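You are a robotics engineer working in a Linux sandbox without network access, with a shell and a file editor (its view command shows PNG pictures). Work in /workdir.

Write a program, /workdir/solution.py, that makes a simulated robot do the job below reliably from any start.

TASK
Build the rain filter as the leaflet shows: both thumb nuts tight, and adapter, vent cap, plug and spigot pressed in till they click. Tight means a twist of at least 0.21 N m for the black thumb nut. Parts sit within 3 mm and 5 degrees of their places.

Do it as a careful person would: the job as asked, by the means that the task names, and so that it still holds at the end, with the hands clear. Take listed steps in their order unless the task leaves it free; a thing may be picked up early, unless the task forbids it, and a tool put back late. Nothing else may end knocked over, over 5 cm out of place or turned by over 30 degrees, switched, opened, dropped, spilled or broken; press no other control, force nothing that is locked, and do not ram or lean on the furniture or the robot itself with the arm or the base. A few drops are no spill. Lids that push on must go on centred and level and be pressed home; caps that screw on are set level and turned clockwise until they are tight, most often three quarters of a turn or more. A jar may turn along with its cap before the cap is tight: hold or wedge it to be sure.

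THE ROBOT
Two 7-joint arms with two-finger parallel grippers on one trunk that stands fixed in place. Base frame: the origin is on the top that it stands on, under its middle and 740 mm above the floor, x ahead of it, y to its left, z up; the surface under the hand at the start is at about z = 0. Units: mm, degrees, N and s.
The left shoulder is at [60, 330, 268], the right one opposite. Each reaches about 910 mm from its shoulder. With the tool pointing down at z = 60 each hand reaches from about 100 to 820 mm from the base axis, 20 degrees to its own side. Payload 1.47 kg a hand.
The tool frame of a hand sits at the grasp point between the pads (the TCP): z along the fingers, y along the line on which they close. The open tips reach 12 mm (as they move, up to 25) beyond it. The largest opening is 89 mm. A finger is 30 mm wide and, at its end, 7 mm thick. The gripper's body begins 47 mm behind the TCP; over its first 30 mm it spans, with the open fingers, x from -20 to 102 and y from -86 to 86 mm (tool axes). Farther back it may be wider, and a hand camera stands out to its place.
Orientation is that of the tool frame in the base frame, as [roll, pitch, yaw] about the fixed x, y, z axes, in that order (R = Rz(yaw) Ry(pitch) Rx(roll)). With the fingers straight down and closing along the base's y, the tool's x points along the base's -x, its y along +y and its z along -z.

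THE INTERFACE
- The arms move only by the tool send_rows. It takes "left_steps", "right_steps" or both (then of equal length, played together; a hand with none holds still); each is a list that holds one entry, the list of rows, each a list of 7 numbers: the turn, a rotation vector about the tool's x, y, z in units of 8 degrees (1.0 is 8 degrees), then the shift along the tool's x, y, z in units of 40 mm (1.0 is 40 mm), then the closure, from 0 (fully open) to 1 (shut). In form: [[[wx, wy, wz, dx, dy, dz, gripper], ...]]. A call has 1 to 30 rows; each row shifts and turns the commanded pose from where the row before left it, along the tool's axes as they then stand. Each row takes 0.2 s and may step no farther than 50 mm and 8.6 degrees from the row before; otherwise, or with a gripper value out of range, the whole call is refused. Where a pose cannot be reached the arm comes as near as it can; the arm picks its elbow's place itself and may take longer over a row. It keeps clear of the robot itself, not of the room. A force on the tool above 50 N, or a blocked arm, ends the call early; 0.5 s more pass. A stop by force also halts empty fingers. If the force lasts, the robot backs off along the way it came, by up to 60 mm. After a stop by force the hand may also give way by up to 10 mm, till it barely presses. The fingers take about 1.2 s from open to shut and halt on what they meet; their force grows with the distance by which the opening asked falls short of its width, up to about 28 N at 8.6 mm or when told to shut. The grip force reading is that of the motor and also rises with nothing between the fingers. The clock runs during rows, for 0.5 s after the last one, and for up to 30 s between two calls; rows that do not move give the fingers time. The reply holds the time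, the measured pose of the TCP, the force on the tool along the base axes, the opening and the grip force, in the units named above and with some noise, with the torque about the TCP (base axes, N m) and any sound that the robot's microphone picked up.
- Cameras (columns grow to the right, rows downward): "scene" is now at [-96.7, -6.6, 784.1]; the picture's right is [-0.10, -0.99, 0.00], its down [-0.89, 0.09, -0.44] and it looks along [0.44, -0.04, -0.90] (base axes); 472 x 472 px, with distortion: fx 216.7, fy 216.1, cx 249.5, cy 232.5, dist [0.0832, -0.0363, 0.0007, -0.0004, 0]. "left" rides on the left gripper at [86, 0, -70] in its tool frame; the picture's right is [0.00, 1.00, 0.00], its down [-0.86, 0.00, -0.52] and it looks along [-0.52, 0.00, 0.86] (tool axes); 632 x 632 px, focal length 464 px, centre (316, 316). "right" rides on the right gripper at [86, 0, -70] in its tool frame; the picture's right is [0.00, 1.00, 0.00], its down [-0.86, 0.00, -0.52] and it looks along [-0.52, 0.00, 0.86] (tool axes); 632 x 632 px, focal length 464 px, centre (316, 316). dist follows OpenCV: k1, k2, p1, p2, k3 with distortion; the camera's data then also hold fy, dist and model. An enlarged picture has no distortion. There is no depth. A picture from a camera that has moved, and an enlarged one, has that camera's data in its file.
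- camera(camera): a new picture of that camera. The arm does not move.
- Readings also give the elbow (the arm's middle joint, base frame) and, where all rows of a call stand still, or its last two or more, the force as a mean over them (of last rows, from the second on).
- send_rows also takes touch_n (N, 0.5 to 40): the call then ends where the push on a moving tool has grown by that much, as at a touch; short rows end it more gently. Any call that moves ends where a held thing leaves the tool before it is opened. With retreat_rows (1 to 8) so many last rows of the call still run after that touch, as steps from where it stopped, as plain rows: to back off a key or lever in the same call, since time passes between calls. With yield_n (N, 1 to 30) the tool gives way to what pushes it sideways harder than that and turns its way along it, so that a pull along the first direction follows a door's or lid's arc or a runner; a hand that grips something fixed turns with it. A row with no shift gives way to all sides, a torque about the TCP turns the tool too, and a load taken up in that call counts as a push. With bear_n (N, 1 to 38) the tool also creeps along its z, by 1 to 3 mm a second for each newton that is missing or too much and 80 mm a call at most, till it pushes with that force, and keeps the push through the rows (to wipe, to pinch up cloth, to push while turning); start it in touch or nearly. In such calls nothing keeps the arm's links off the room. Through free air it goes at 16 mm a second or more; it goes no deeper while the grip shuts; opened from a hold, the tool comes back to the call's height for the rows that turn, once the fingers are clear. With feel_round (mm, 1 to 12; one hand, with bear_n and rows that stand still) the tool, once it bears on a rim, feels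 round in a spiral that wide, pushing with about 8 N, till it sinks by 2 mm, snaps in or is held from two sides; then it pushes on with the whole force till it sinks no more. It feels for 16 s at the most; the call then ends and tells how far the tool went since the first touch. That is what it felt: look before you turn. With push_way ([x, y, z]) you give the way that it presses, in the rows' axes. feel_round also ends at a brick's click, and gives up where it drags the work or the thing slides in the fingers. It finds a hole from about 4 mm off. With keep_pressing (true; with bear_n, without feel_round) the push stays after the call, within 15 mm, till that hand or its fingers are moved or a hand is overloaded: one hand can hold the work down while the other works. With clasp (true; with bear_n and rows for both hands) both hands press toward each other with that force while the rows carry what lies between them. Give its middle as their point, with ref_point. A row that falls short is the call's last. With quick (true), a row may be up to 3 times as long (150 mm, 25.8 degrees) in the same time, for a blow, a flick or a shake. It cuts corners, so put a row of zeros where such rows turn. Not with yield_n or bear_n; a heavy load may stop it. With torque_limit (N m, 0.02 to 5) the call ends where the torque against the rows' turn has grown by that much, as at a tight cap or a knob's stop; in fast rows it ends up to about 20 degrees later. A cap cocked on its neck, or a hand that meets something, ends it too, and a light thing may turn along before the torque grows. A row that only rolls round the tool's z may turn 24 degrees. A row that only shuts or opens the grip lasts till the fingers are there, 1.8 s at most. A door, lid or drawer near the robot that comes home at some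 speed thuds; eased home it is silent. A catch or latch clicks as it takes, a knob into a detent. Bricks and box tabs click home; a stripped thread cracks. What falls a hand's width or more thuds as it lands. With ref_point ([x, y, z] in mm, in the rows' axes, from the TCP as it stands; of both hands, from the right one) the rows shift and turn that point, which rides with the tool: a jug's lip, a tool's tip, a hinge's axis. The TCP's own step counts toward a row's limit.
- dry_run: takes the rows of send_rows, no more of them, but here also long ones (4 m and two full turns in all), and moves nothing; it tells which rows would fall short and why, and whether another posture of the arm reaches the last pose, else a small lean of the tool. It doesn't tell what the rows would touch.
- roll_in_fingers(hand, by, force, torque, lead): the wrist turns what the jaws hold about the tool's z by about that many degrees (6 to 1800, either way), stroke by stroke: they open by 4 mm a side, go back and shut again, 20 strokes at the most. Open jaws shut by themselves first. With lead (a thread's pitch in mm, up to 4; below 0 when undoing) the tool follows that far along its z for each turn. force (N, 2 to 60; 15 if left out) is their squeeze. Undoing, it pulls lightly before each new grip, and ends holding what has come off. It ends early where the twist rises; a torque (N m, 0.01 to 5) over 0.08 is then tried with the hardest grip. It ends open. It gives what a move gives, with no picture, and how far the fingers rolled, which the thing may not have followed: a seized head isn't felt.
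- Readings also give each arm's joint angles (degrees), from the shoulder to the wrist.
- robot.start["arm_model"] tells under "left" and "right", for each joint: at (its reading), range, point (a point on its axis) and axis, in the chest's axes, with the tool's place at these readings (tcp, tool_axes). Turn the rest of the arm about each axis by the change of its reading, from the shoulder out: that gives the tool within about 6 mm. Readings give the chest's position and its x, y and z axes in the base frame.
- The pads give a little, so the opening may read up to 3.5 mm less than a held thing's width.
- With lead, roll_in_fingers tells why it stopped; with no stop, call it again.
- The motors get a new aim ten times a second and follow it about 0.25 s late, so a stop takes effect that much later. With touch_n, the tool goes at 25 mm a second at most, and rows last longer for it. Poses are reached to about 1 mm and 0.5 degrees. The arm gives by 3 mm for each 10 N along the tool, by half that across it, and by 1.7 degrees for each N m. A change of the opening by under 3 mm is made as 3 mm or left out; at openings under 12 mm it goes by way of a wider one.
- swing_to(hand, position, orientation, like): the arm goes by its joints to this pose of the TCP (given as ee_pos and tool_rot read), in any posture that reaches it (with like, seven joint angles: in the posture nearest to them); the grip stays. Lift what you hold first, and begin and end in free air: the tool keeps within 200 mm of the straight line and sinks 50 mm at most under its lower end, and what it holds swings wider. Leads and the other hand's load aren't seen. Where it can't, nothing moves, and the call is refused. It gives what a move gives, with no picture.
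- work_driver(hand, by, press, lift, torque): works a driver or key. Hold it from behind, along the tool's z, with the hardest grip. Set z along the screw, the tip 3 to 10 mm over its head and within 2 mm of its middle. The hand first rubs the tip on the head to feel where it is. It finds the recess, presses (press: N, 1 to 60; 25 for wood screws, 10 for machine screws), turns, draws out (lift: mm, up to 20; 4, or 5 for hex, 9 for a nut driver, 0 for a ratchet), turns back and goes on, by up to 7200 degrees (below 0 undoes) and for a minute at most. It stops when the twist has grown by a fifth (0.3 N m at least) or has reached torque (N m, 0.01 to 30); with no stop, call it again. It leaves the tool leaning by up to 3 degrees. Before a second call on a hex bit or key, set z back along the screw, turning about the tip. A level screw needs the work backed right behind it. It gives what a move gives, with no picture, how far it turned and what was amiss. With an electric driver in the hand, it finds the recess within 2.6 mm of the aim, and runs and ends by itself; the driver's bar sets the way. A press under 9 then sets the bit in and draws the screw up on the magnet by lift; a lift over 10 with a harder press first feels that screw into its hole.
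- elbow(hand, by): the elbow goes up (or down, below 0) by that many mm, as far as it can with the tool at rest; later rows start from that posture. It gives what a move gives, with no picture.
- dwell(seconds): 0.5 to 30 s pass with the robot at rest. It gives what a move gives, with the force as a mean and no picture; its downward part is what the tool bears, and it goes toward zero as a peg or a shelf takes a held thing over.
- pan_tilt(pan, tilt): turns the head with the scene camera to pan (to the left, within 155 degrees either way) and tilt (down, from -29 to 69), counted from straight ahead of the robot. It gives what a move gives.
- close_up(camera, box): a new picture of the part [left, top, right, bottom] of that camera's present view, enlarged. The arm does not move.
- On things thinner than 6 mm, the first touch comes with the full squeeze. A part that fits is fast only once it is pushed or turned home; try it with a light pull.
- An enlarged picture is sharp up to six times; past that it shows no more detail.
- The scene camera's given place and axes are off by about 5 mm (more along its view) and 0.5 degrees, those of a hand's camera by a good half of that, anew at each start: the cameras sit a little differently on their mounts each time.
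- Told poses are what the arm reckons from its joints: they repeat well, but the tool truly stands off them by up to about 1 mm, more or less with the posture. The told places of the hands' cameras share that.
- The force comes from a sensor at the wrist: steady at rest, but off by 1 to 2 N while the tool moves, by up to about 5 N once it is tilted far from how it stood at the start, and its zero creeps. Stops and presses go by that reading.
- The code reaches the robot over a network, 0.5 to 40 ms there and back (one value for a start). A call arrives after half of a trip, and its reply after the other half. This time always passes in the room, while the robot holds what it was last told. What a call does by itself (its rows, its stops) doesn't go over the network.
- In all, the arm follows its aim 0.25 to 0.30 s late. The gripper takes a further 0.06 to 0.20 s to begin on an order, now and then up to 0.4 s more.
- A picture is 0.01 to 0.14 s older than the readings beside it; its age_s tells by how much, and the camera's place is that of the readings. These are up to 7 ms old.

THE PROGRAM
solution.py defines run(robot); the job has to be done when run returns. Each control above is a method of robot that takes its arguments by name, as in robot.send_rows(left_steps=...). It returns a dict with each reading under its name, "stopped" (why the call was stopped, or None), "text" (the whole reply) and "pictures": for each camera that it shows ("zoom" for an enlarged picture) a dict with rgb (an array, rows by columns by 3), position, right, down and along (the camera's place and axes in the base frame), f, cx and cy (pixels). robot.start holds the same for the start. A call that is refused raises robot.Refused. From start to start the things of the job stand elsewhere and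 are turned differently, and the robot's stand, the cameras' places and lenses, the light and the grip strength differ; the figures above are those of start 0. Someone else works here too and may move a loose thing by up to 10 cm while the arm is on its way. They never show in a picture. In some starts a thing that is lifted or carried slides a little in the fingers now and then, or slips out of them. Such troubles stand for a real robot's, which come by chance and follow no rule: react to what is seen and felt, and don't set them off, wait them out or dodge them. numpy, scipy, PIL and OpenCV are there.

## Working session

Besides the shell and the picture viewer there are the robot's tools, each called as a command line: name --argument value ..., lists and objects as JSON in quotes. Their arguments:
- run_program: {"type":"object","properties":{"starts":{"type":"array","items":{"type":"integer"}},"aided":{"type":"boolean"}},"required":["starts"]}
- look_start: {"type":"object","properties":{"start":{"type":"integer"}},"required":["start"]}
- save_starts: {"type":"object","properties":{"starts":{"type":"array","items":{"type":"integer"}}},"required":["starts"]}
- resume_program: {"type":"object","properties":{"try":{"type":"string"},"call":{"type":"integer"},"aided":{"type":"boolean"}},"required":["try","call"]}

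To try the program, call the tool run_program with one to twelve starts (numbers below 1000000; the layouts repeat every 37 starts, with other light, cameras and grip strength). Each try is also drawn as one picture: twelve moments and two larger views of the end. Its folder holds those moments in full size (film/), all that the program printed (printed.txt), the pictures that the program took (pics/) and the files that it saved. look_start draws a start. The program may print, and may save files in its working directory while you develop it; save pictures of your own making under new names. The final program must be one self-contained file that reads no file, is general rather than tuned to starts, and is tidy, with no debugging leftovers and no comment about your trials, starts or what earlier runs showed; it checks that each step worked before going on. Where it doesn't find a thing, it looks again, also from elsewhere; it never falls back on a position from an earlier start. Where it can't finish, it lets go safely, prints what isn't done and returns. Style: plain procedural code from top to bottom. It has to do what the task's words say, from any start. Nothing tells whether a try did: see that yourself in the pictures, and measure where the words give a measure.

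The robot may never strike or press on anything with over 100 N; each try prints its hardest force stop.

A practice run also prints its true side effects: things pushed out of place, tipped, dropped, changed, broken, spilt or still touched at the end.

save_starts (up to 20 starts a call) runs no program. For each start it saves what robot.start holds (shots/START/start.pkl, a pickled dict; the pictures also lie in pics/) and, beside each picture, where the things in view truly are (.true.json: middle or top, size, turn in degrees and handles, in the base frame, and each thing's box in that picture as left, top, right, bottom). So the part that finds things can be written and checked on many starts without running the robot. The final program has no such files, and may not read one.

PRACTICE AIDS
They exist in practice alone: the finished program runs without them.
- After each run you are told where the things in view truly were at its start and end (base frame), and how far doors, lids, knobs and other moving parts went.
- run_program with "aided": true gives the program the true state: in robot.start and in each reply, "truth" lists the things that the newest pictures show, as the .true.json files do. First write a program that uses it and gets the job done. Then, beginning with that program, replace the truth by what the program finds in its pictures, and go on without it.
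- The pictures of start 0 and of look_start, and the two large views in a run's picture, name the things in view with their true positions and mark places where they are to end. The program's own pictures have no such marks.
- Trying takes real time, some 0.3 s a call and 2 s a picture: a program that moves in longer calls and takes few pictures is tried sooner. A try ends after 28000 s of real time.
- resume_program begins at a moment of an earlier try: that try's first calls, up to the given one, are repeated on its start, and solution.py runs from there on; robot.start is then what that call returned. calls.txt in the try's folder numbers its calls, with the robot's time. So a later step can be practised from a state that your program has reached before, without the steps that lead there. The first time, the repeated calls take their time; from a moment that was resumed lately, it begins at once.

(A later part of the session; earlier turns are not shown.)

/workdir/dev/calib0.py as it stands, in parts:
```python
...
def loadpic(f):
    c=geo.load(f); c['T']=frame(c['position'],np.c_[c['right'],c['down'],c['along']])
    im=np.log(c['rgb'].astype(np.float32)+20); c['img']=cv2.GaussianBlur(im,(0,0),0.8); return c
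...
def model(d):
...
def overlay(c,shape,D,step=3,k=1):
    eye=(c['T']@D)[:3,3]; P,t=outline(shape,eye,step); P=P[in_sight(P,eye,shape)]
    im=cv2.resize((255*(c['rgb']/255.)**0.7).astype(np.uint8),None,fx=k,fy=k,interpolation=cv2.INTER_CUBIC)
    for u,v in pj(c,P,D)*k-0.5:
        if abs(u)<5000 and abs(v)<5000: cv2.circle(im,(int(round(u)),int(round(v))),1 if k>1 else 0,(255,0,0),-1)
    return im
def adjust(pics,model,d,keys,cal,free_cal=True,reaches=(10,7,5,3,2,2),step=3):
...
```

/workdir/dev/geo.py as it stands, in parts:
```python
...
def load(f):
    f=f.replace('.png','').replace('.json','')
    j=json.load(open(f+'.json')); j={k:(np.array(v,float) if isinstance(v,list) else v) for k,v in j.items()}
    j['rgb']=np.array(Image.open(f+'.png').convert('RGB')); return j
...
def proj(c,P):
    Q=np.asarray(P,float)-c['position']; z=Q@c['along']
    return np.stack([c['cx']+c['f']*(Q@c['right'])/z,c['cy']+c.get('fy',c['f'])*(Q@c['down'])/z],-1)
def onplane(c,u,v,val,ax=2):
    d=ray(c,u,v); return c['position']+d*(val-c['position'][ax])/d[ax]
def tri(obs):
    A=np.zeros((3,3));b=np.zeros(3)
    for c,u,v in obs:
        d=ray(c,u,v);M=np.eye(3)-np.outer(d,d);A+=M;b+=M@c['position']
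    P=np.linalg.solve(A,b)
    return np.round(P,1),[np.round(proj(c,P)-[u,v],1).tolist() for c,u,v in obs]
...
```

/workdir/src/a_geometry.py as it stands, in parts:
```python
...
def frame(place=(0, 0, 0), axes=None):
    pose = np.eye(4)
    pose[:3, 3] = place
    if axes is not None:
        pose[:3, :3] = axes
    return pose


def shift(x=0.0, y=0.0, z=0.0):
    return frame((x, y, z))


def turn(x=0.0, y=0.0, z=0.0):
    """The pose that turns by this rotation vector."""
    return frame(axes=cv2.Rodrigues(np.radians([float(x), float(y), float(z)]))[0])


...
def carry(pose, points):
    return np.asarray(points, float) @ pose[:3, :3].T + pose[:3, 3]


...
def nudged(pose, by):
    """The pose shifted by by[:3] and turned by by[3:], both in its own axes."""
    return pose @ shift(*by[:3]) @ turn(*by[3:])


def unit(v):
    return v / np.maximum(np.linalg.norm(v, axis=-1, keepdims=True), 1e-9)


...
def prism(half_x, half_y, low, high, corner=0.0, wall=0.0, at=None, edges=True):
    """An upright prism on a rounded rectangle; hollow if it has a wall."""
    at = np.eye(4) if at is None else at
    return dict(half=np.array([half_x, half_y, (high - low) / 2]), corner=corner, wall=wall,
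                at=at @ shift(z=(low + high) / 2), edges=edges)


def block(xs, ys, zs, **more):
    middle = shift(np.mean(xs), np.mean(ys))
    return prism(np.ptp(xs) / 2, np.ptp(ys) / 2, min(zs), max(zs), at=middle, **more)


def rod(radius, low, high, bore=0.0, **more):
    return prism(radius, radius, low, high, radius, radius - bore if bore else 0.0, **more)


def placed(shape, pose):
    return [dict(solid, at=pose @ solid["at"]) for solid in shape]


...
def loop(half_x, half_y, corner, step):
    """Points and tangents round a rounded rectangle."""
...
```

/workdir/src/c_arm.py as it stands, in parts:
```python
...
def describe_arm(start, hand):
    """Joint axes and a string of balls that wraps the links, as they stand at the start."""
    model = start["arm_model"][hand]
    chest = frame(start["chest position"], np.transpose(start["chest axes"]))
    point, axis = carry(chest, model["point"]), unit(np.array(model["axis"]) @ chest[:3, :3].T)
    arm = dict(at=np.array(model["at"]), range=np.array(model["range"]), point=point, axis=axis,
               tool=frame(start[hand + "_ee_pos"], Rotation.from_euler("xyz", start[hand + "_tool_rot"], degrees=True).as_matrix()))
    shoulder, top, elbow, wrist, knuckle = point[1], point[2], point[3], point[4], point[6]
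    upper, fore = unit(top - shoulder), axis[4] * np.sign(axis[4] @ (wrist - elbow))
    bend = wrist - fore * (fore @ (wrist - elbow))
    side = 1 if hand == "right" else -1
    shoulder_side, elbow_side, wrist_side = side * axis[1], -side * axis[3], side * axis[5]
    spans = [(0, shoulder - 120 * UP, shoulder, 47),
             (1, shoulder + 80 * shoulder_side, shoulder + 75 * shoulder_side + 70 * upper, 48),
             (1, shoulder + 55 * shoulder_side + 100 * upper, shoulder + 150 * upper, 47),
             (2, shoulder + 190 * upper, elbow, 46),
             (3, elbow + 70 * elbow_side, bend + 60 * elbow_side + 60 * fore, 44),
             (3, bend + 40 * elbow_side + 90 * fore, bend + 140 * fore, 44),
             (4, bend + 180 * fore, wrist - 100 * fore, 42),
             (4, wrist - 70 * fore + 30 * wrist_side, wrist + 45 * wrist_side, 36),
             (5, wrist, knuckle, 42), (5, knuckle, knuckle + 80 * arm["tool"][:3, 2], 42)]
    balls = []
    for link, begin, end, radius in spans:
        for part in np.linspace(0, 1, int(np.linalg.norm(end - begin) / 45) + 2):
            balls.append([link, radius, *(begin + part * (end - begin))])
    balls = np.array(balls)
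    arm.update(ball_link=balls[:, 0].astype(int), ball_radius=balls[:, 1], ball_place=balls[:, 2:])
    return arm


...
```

View /workdir/v/a.png

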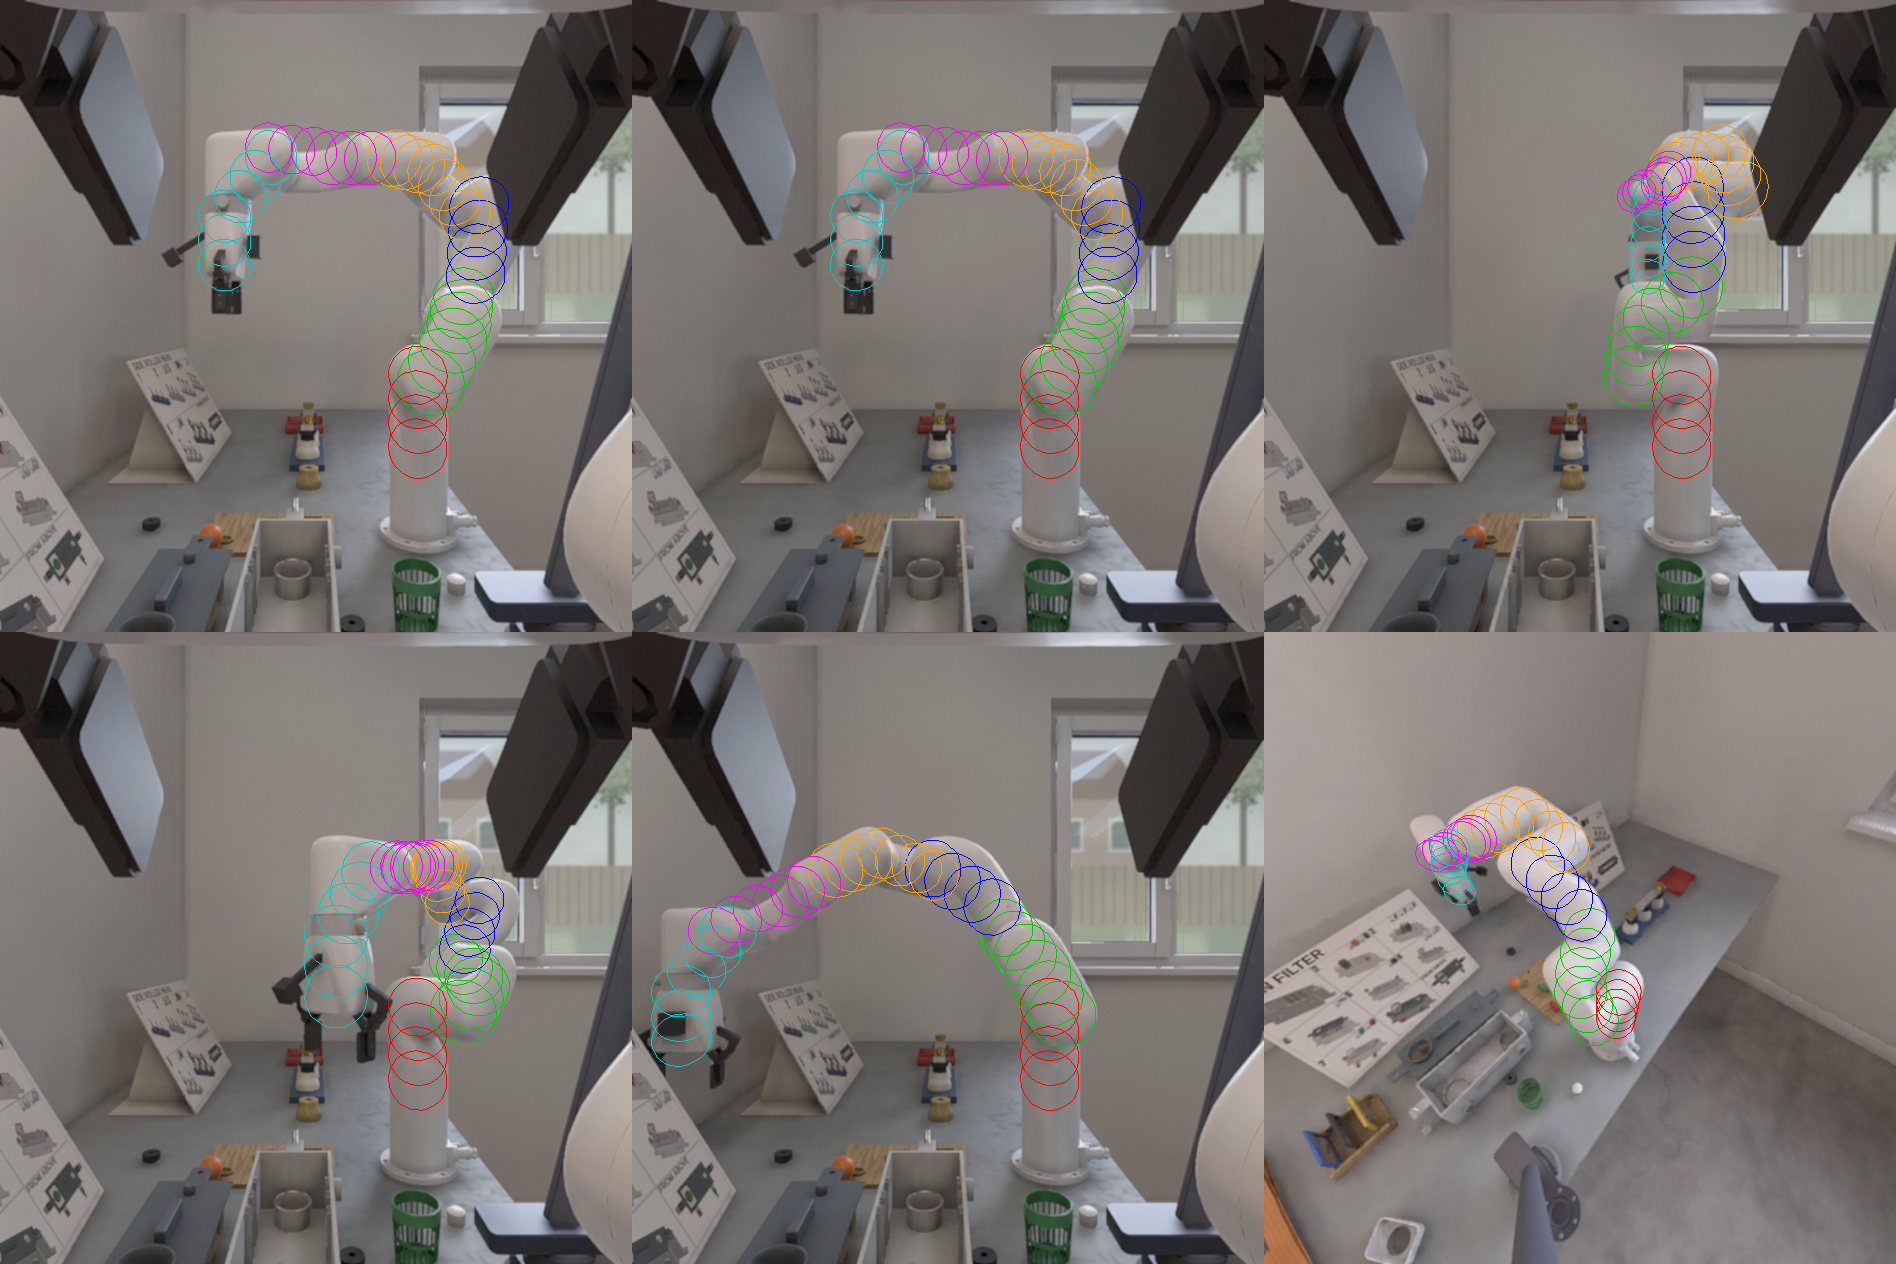

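```bash
cd /workdir; sed -i 's/(5, knuckle, knuckle + 80 \* arm\["tool"\]\[:3, 2\], 42)/(5, knuckle, knuckle - 105 * arm["tool"][:3, 2], 42)/' src/c_arm.py
cat > /tmp/m.py <<'EOF'
import sys; sys.path[:0]=['dev','src']
from calib0 import *
d,cal=pickle.load(open('dev/cal0.pkl','rb')); D=nudged(np.eye(4),cal)
fs=[f'runs/004_start0/pics/{n}' for n in '000_left 075_left 089_left 096_left 110_left 111_zoom'.split()]+['runs/006_start0/pics/024_left']
pics=[loadpic(f) for f in fs]
_,call=adjust(pics,model,d,[],np.zeros(6)); DL=nudged(np.eye(4),call); pickle.dump(call,open('dev/cal0l.pkl','wb'))
def L(n,run='004_start0'): return loadpic(f'runs/{run}/pics/{n}')
ims=[]
def job(files,model,d0,cal,show,keys=None):
    ps=[L(*f) if isinstance(f,tuple) else L(f) for f in files]
    d,_=adjust(ps,model,d0,keys or list(d0),cal,False,reaches=(6,4,3,2),step=1.5); print({k:round(float(v),2) for k,v in d.items()})
    for i in show: ims.append(overlay(ps[i],model(d),nudged(np.eye(4),cal),1))
job(['103_left','104_zoom',('008_right','006_start0')][:2],lambda d:placed([prism(d['hx'],d['hy'],d['z0'],d['z1'],d['c'],d['w']),rod(d['r'],0,d['zf'],d['b'])],shift(d['x'],d['y'])@turn(z=d['a'])),dict(hx=40.5,hy=29,z0=22,z1=43,c=10,w=2.5,r=25,b=21,zf=20,x=127,y=223,a=31),call,[1])
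job(['068_right','069_zoom','061_right'],lambda d:placed([rod(d['r'],0,d['h'])],shift(d['x'],d['y'])),dict(r=12,h=16,x=45,y=-172),cal,[1])
job(['054_right','055_zoom'],lambda d:placed([rod(d['r'],0,d['h'],d['b'])],shift(d['x'],d['y'])),dict(r=14.6,h=16,b=4,x=510,y=-347),cal,[1])
job(['061_right','062_zoom',('008_right','006_start0')],lambda d:placed([rod(d['r'],d['z'],d['h'],d['b']),rod(d['r2'],0,d['z2'],d['b2'])],shift(d['x'],d['y'])),dict(r=28,h=72,z=60,b=25.5,r2=25,z2=12,b2=23,x=116,y=-92),cal,[1])
mast=[rod(48,0,35),rod(32,35,85),block((-75,55),(-30,30),(85,103)),rod(14,0,700,at=shift(-15,0,100)@turn(y=-9))]
fix=[block((345,435),(-60-100,-60+100),(0,50)),block((310,420),(140,260),(0,8)),block((204,411),(-395,-257),(0,8)),
 prism(148,210,-3,0,at=shift(607-96.5*np.cos(np.radians(9)),-22-96.5*np.sin(np.radians(9)))@turn(z=9)@turn(y=-63)@shift(148))]
ims.append(overlay(L('024_left','006_start0'),mast+fix,DL,2)); ims.append(overlay(L('008_right','006_start0'),mast+fix,D,2))
ims.append(overlay(L('089_left'),mast+fix,DL,2)); ims.append(overlay(L('003_right','003_start0'),mast+fix,D,2))
Image.fromarray(np.vstack([np.hstack(ims[:4]),np.hstack(ims[4:])])).save('v/a.png')
EOF
python3 /tmp/m.py | grep -v '^[3-7] '
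```

```text
10 3838 med 1.35 [ 1.52  2.04 -5.8   0.26  0.16 -0.13]
2 3877 med 0.4 [ 1.84  2.06 -6.72  0.23  0.17 -0.14]
2 3877 med 0.4 [ 1.85  2.   -6.7   0.22  0.16 -0.14]
2 1167 med 0.25 [ 1.85  2.   -6.7   0.22  0.16 -0.14]
{'hx': 40.19, 'hy': 28.83, 'z0': 22.83, 'z1': 44.31, 'c': 11.18, 'w': 2.63, 'r': 25.45, 'b': 20.52, 'zf': 20.44, 'x': 126.31, 'y': 222.36, 'a': 30.87}
2 299 med 0.25 [-1.84 -2.09 -5.15  0.08 -0.    0.14]
{'r': 11.98, 'h': 15.98, 'x': 44.87, 'y': -173.17}
2 248 med 0.79 [-1.84 -2.09 -5.15  0.08 -0.    0.14]
{'r': 15.23, 'h': 12.28, 'b': 4.43, 'x': 512.37, 'y': -347.22}
2 2114 med 0.45 [-1.84 -2.09 -5.15  0.08 -0.    0.14]
{'r': 27.94, 'h': 71.73, 'z': 57.75, 'b': 25.67, 'r2': 23.85, 'z2': 8.24, 'b2': 23.81, 'x': 115.75, 'y': -92.15}
```

View /workdir/v/a.png

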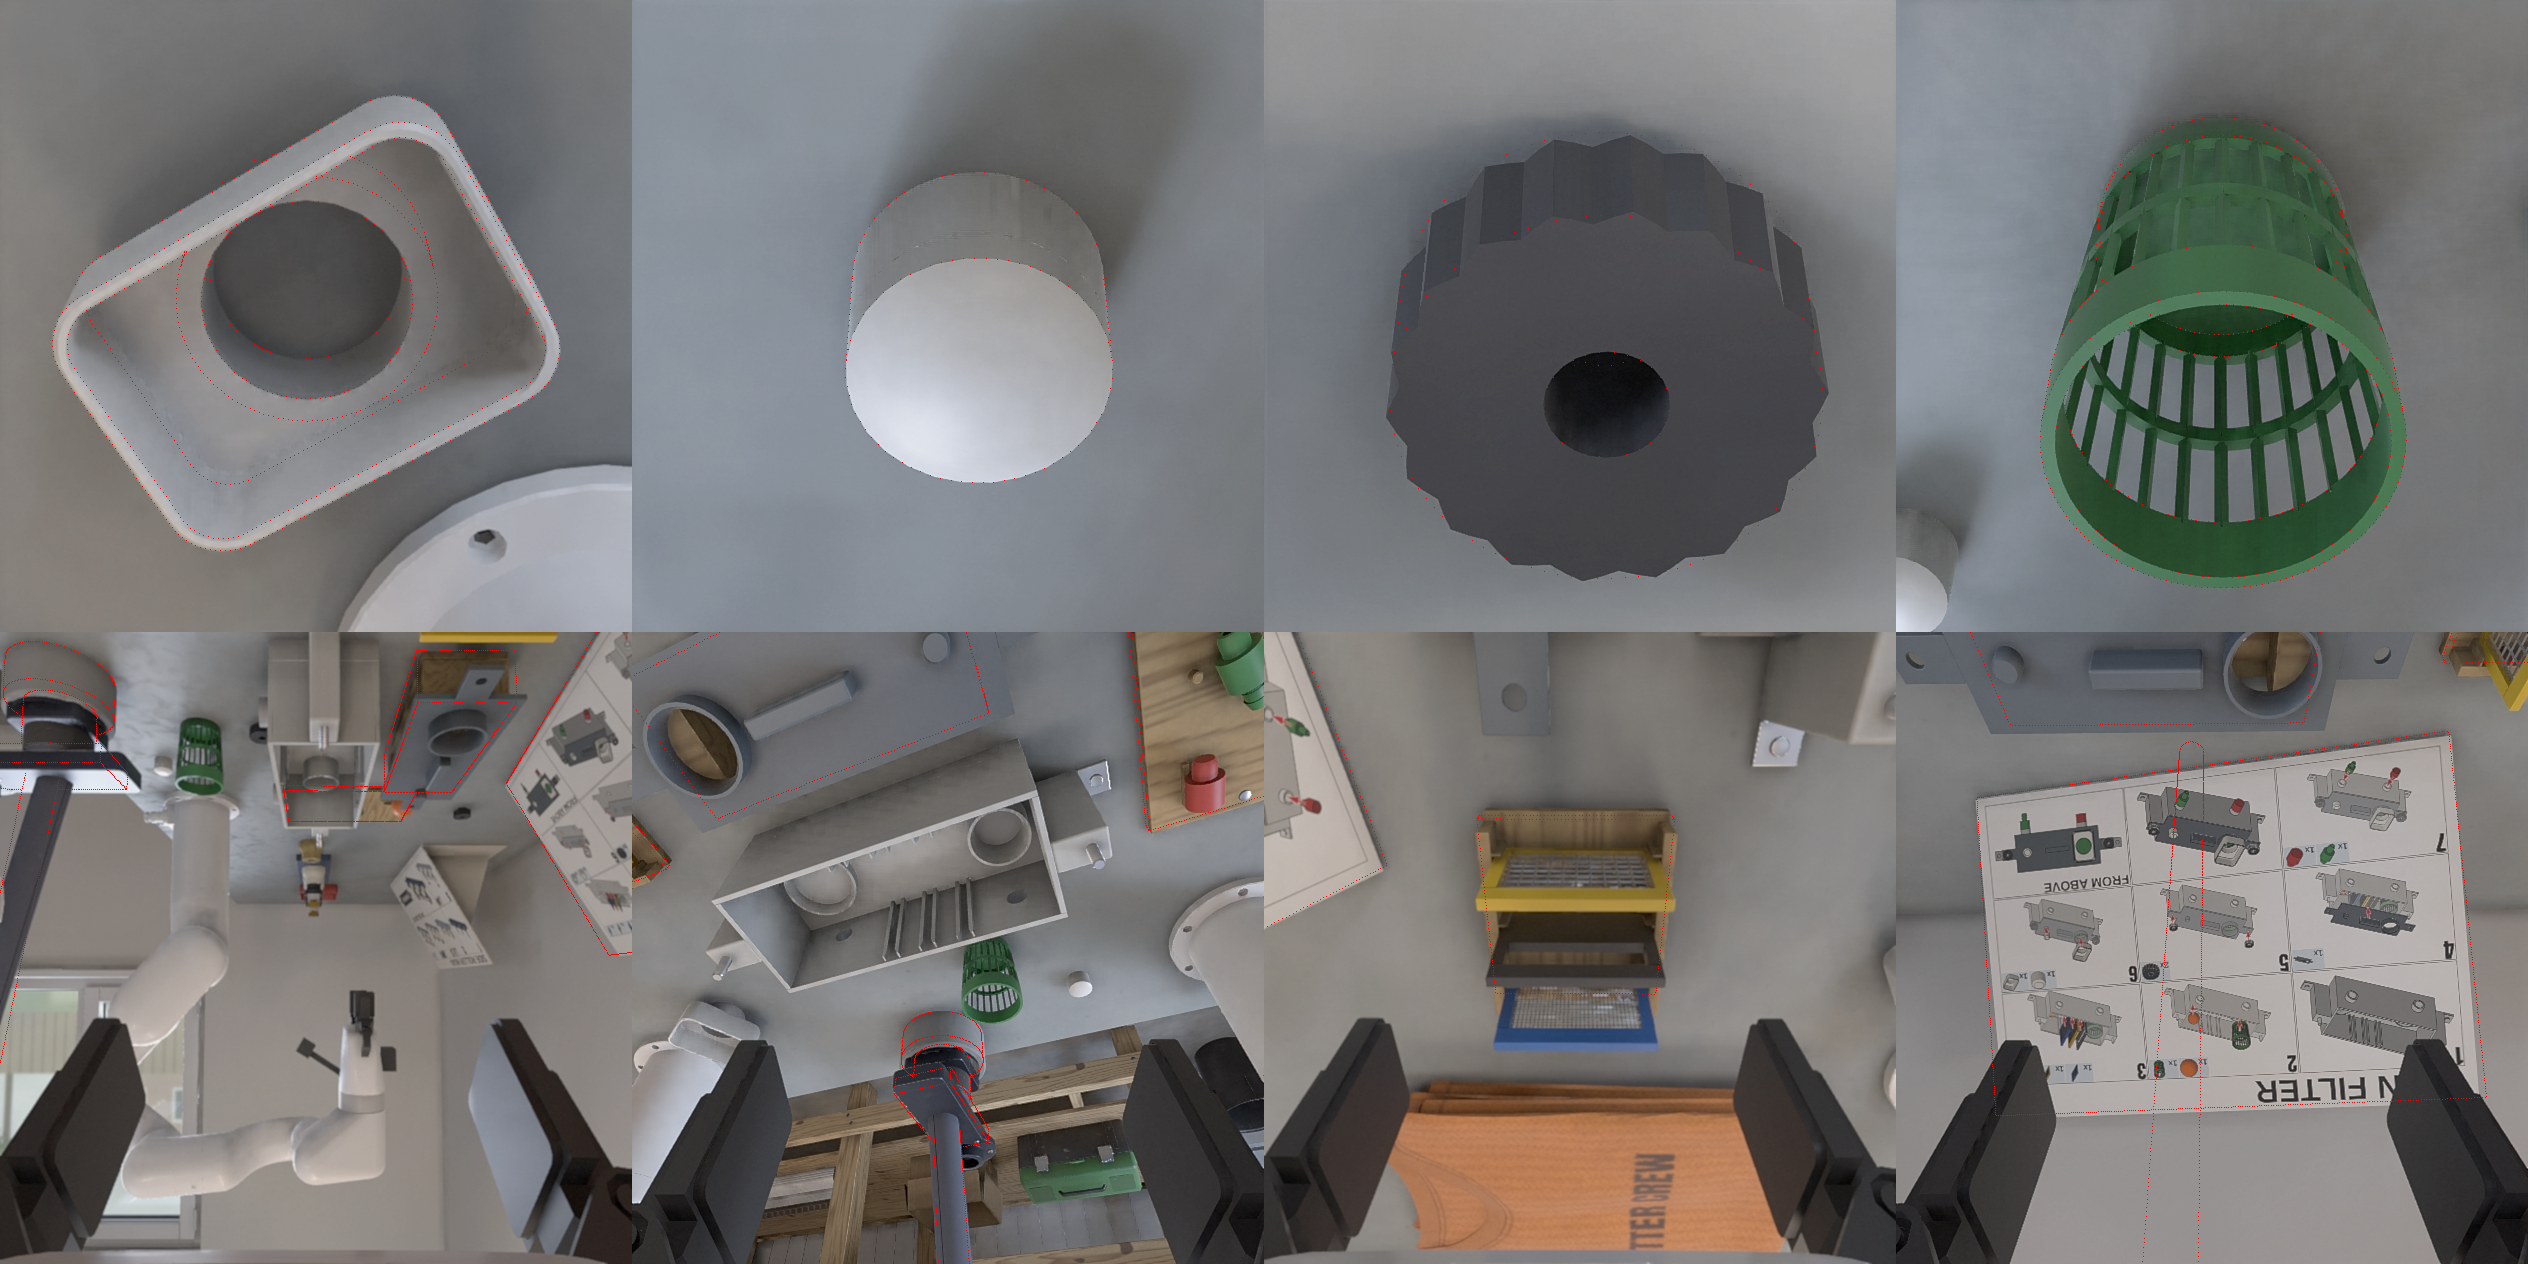

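```bash
cd /workdir; cat > /tmp/m.py <<'EOF'
import sys; sys.path[:0]=['dev','src']
from calib0 import *
d,cal=pickle.load(open('dev/cal0.pkl','rb')); call=pickle.load(open('dev/cal0l.pkl','rb'))
def L(n,cal):
    c=loadpic(f'runs/004_start0/pics/{n:03d}_zoom'); T=c['T']@nudged(np.eye(4),cal); c['position']=T[:3,3]; c['right'],c['down'],c['along']=T[:3,:3].T; return c
C={n:L(n,cal if n<70 else call) for n in [41,48,76,83,90,97]}
off={41:(0,0),48:(632,0),76:(1264,632),83:(0,0),90:(632,0),97:(1264,0)}
def T(name,*o): 
    P,e=geo.tri([(C[n],u-off[n][0],v-off[n][1]) for n,u,v in o]); print(name,(P-[260,-60,0]).round(1),e)
T('board',(41,110,72),(48,693,47))
T('board',(41,492,72),(48,1157,43))
print(geo.onplane(C[48],779-632,536,8)-[260,-60,0])
T('peg',(41,200,374),(48,832,363))
T('peg',(41,403,374),(48,1029,362))
T('ring',(41,402,548),(48,1020,482))
T('rail',(41,177,121),(48,782,116))
T('rail',(41,177,214),(48,794,216))
T('rail',(41,222,121),(48,834,116))
print(geo.onplane(C[48],1017-632,115,13)-[260,-60,0],geo.onplane(C[48],1069-632,112,13)-[260,-60,0])
T('rack wall',(76,1367,770),(83,80,118),(90,744,90))
T('rack wall',(76,1771,770),(83,527,118),(97,1770,90))
T('rack wall',(76,1367,1120),(83,120,428),(90,1138,90))
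T('plate',(76,1383,763),(83,105,221),(90,743,222))
EOF
python3 /tmp/m.py
```

```text
board [ -59.8 -337.6    6.6] [[0.5, 0.1], [-0.6, -0.0]]
board [ -59.9 -198.     5.8] [[0.4, -0.1], [-0.6, 0.0]]
[ 147.90084885 -337.01275453    8.        ]
peg [  49.8 -304.    15.2] [[-0.4, -0.0], [0.4, -0.0]]
peg [  49.9 -231.8   15.5] [[0.4, -0.0], [-0.4, -0.0]]
ring [ 112.6 -231.9   12.3] [[0.2, 0.0], [-0.2, -0.0]]
rail [ -40.4 -312.2   12.2] [[0.4, 0.0], [-0.4, -0.0]]
rail [  -7.2 -312.3   12.1] [[0.4, 0.0], [-0.4, -0.0]]
rail [ -40.4 -296.1   12.4] [[0.2, 0.0], [-0.2, -0.0]]
[ -40.46847258 -239.87294156   13.        ] [ -41.28046757 -223.9690163    13.        ]
rack wall [ 84.4 200.8  61.7] [[-26.9, 98.6], [-10.2, 158.5], [283.0, 39.5]]
rack wall [ 84.8 320.3  60. ] [[23.0, 100.8], [10.1, 156.8], [-282.9, 34.6]]
rack wall [104.9 205.  102.1] [[-55.3, -174.1], [-59.7, 12.1], [-201.4, 129.4]]
plate [ 89.3 213.6  92.3] [[-21.2, 114.9], [-6.3, 138.0], [268.5, 15.3]]
```

```bash
cd /workdir; cat > src/b_shapes.py <<'EOF'


# ---------------------------------------------------------------- what the things look like

RIM = 94.0                     # top of the housing's walls
FLOOR = 20.0                   # its inner floor
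BASKET_Y, BALL_Y, STUD_Y = 72.0, -82.0, 138.0
PORTS = {"plug": shift(-61, BASKET_Y, 42) @ turn(y=-90), "spigot": shift(-61, BALL_Y, 60) @ turn(y=-90)}
SLOTS = {"weir plate": 20.0, "coarse screen": -10.0, "fine screen": -40.0}

HOUSING = [prism(49, 114, 0, RIM, wall=4, edges="top"), prism(45, 110, 0, FLOOR, edges=False),
           rod(30, 0, 29.2, 27.9, at=shift(y=BASKET_Y), edges="top"), rod(23.5, 0, 45.2, 21.3, at=shift(y=BALL_Y), edges="top"),
           *[rod(13, -13, 0, 9.6, at=port, edges="top") for port in PORTS.values()],
           *[block((-12, 12), (side * 114, side * 150), (0, RIM), edges="top") for side in (-1, 1)],
           *[block((-12, 12), (side * 150, side * 172), (0, 6), edges=False) for side in (-1, 1)],
           *[rod(3.8, RIM, 108, at=shift(y=side * STUD_Y), edges=False) for side in (-1, 1)],
           *[block((side * 39.5, side * 46), (-46.5, 26.5), (0, RIM), edges=False) for side in (-1, 1)]]
LID = [prism(49, 114, 0, 3, edges="top"), prism(6, 31, 3, 27, edges="top"),
       rod(28, 3, 20.5, 25.5, at=shift(y=BASKET_Y), edges="top"), rod(6.7, 3, 15.3, at=shift(y=BALL_Y), edges="top"),
       *[block((-14, 14), (side * 114, side * 152), (0, 3), edges="top") for side in (-1, 1)],
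       *[rod(4.8, 0, 3, at=shift(y=side * STUD_Y), edges="top") for side in (-1, 1)]]
PLATE = [prism(44, 3, 0, 72)]
NUT = [rod(14.7, 4, 16, 4.3), rod(8, 0, 4, edges=False)]
STOPPER = [rod(13, 0, 22), rod(8, -10, 0), rod(6.8, -13, -10, edges=False)]
SHAPES = {
    "housing": HOUSING, "lid": LID, "weir plate": PLATE, "coarse screen": PLATE, "fine screen": PLATE,
    "basket": [rod(28, 58, 72, 25.7), rod(24.3, 0, 8), rod(26, 8, 58, 24, edges=False)],
    "ball": [rod(18, -18, 18, edges="ball")],
    "first nut": NUT, "second nut": NUT,
    "adapter": [prism(40.3, 28.9, 20, 43, 11, 2.6), rod(24.5, 0, 20, 20.5)],
    "vent cap": [rod(12, 0, 16), rod(8, 16, 19, edges=False)],
    "plug": STOPPER, "spigot": STOPPER + [rod(6.5, 22, 41)],
    "stand": [prism(47, 100, 0, 50)],
    "rack": [prism(54, 62, 0, 8), *[block((side * 45, side * 53), (-62, 62), (8, 46)) for side in (-1, 1)]],
    "board": [prism(105, 70, 0, 8, edges="top"), rod(12.5, 8, 13.5, 8.5, at=shift(67.5, 36), edges="top"),
              *[rod(3.5, 8, 16.5, at=shift(5, y), edges="top") for y in (-36, 36)],
              *[block((-85, -52), (y - 2, y + 2), (8, 12.5), edges="top") for y in (-44, -28, 28, 44)]],
    "leaflet": [prism(148, 210, -3, 0, at=turn(y=-63) @ shift(148), edges="top"), block((20, 193), (-210, 210), (0, 30), edges=False)],
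}
BENCH = [block((-500, 1500), (-2000, 2000), (-100, 0))]
STAND = [rod(50, 0, 50), rod(36, 50, 85), block((-80, 67), (-32, 32), (80, 103)),
         rod(16, 0, 720, at=shift(-12, 0, 100) @ turn(y=-9)), block((-160, -70), (-45, 45), (740, 830))]


def tip_reach(opening):
    """How far the finger tips reach beyond the TCP."""
    return np.sqrt(54.7 ** 2 - (opening / 2 - 9.4) ** 2) - 29.7


def finger_shape(opening):
    tip, inner = tip_reach(opening), opening / 2
    knuckle = np.array([np.interp(opening, (0, 45, 89), (51, 70, 86)), np.interp(opening, (0, 45, 89), (-37, -49, -66))])
    solids = []
    for side in (-1, 1):
        link = (knuckle - (inner + 13, tip - 43)) * (side, 1)
        at = shift(0, side * (inner + 13), tip - 43) @ turn(x=-np.degrees(np.arctan2(link[0], link[1])))
        solids += [block((-15.3, 15.3), (side * inner, side * (inner + 7)), (tip - 41, tip)),
                   block((-9, 9), (side * (inner + 7), side * (inner + 13)), (tip - 41, tip - 10), edges=False),
                   block((-15, 15), (side * (inner + 3), side * (inner + 15)), (-50, tip - 41), edges=False),
                   block((-8, 8), (0, side * 12), (0, np.hypot(*link)), edges=False) | dict(at=at @ shift(0, side * 6, np.hypot(*link) / 2))]
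    return solids


def hand_shape(opening):
    return finger_shape(opening) + [prism(26, 52, -85, -47, 10), prism(36, 52, -150, -85, 25), rod(40, -200, -150),
                                    block((-57, -28), (-17, 17), (-119, -79)),
                                    prism(14, 14, -13, 13, at=shift(91, 0, -80) @ turn(y=-31)),
                                    prism(30, 6, -6, 6, at=shift(58, 0, -104) @ turn(y=-31))]


def skin(shape, step):
    """Points spread over the surface of a shape."""
    points = []
    for solid in shape:
        half_x, half_y, half_z = solid["half"]
        ring = np.vstack([loop(half_x, half_y, solid["corner"], step)[0],
                          [(a * half_x, b * half_y) for a in (-1, 1) for b in (-1, 1)] if not solid["corner"] else np.zeros((0, 2))])
        layers = [np.c_[ring, np.full(len(ring), z)] for z in np.linspace(-half_z, half_z, int(half_z / step) + 2)]
        if solid["edges"] == "ball":
            layers = [unit(layer) * half_x for layer in layers]
        points.append(carry(solid["at"], np.vstack(layers)))
    return np.vstack(points)
EOF
cat > /tmp/m.py <<'EOF'
import sys; sys.path[:0]=['dev','src']
for f in 'a_geometry b_shapes c_arm'.split(): exec(open(f'src/{f}.py').read())
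import geo,json
from PIL import Image
log=json.load(open('runs/005_start0/log.json'));ims=[]
import pickle; call=pickle.load(open('dev/cal0l.pkl','rb'))
for n,l in list(zip([33,38,42,47,51,56,60,65],log))[0:7:2]:
    c=geo.load(f'runs/005_start0/pics/{n:03d}_zoom'); T=nudged(frame(c['position'],np.c_[c['right'],c['down'],c['along']]),call); c['position']=T[:3,3]; c['right'],c['down'],c['along']=T[:3,:3].T
    P=carry(frame(l[0],Rotation.from_euler('xyz',l[1],degrees=True).as_matrix()),skin(hand_shape(l[2]),7)); print(len(P))
    im=(255*(c['rgb']/255.)**0.6).astype(np.uint8)
    for u,v in geo.proj(c,P): cv2.circle(im,(int(u),int(v)),1,(255,0,0),-1)
    ims.append(im[150:,:500])
Image.fromarray(np.hstack(ims)).save('v/a.png')
EOF
python3 /tmp/m.py
```

```text
1264
1296
1296
1264
```

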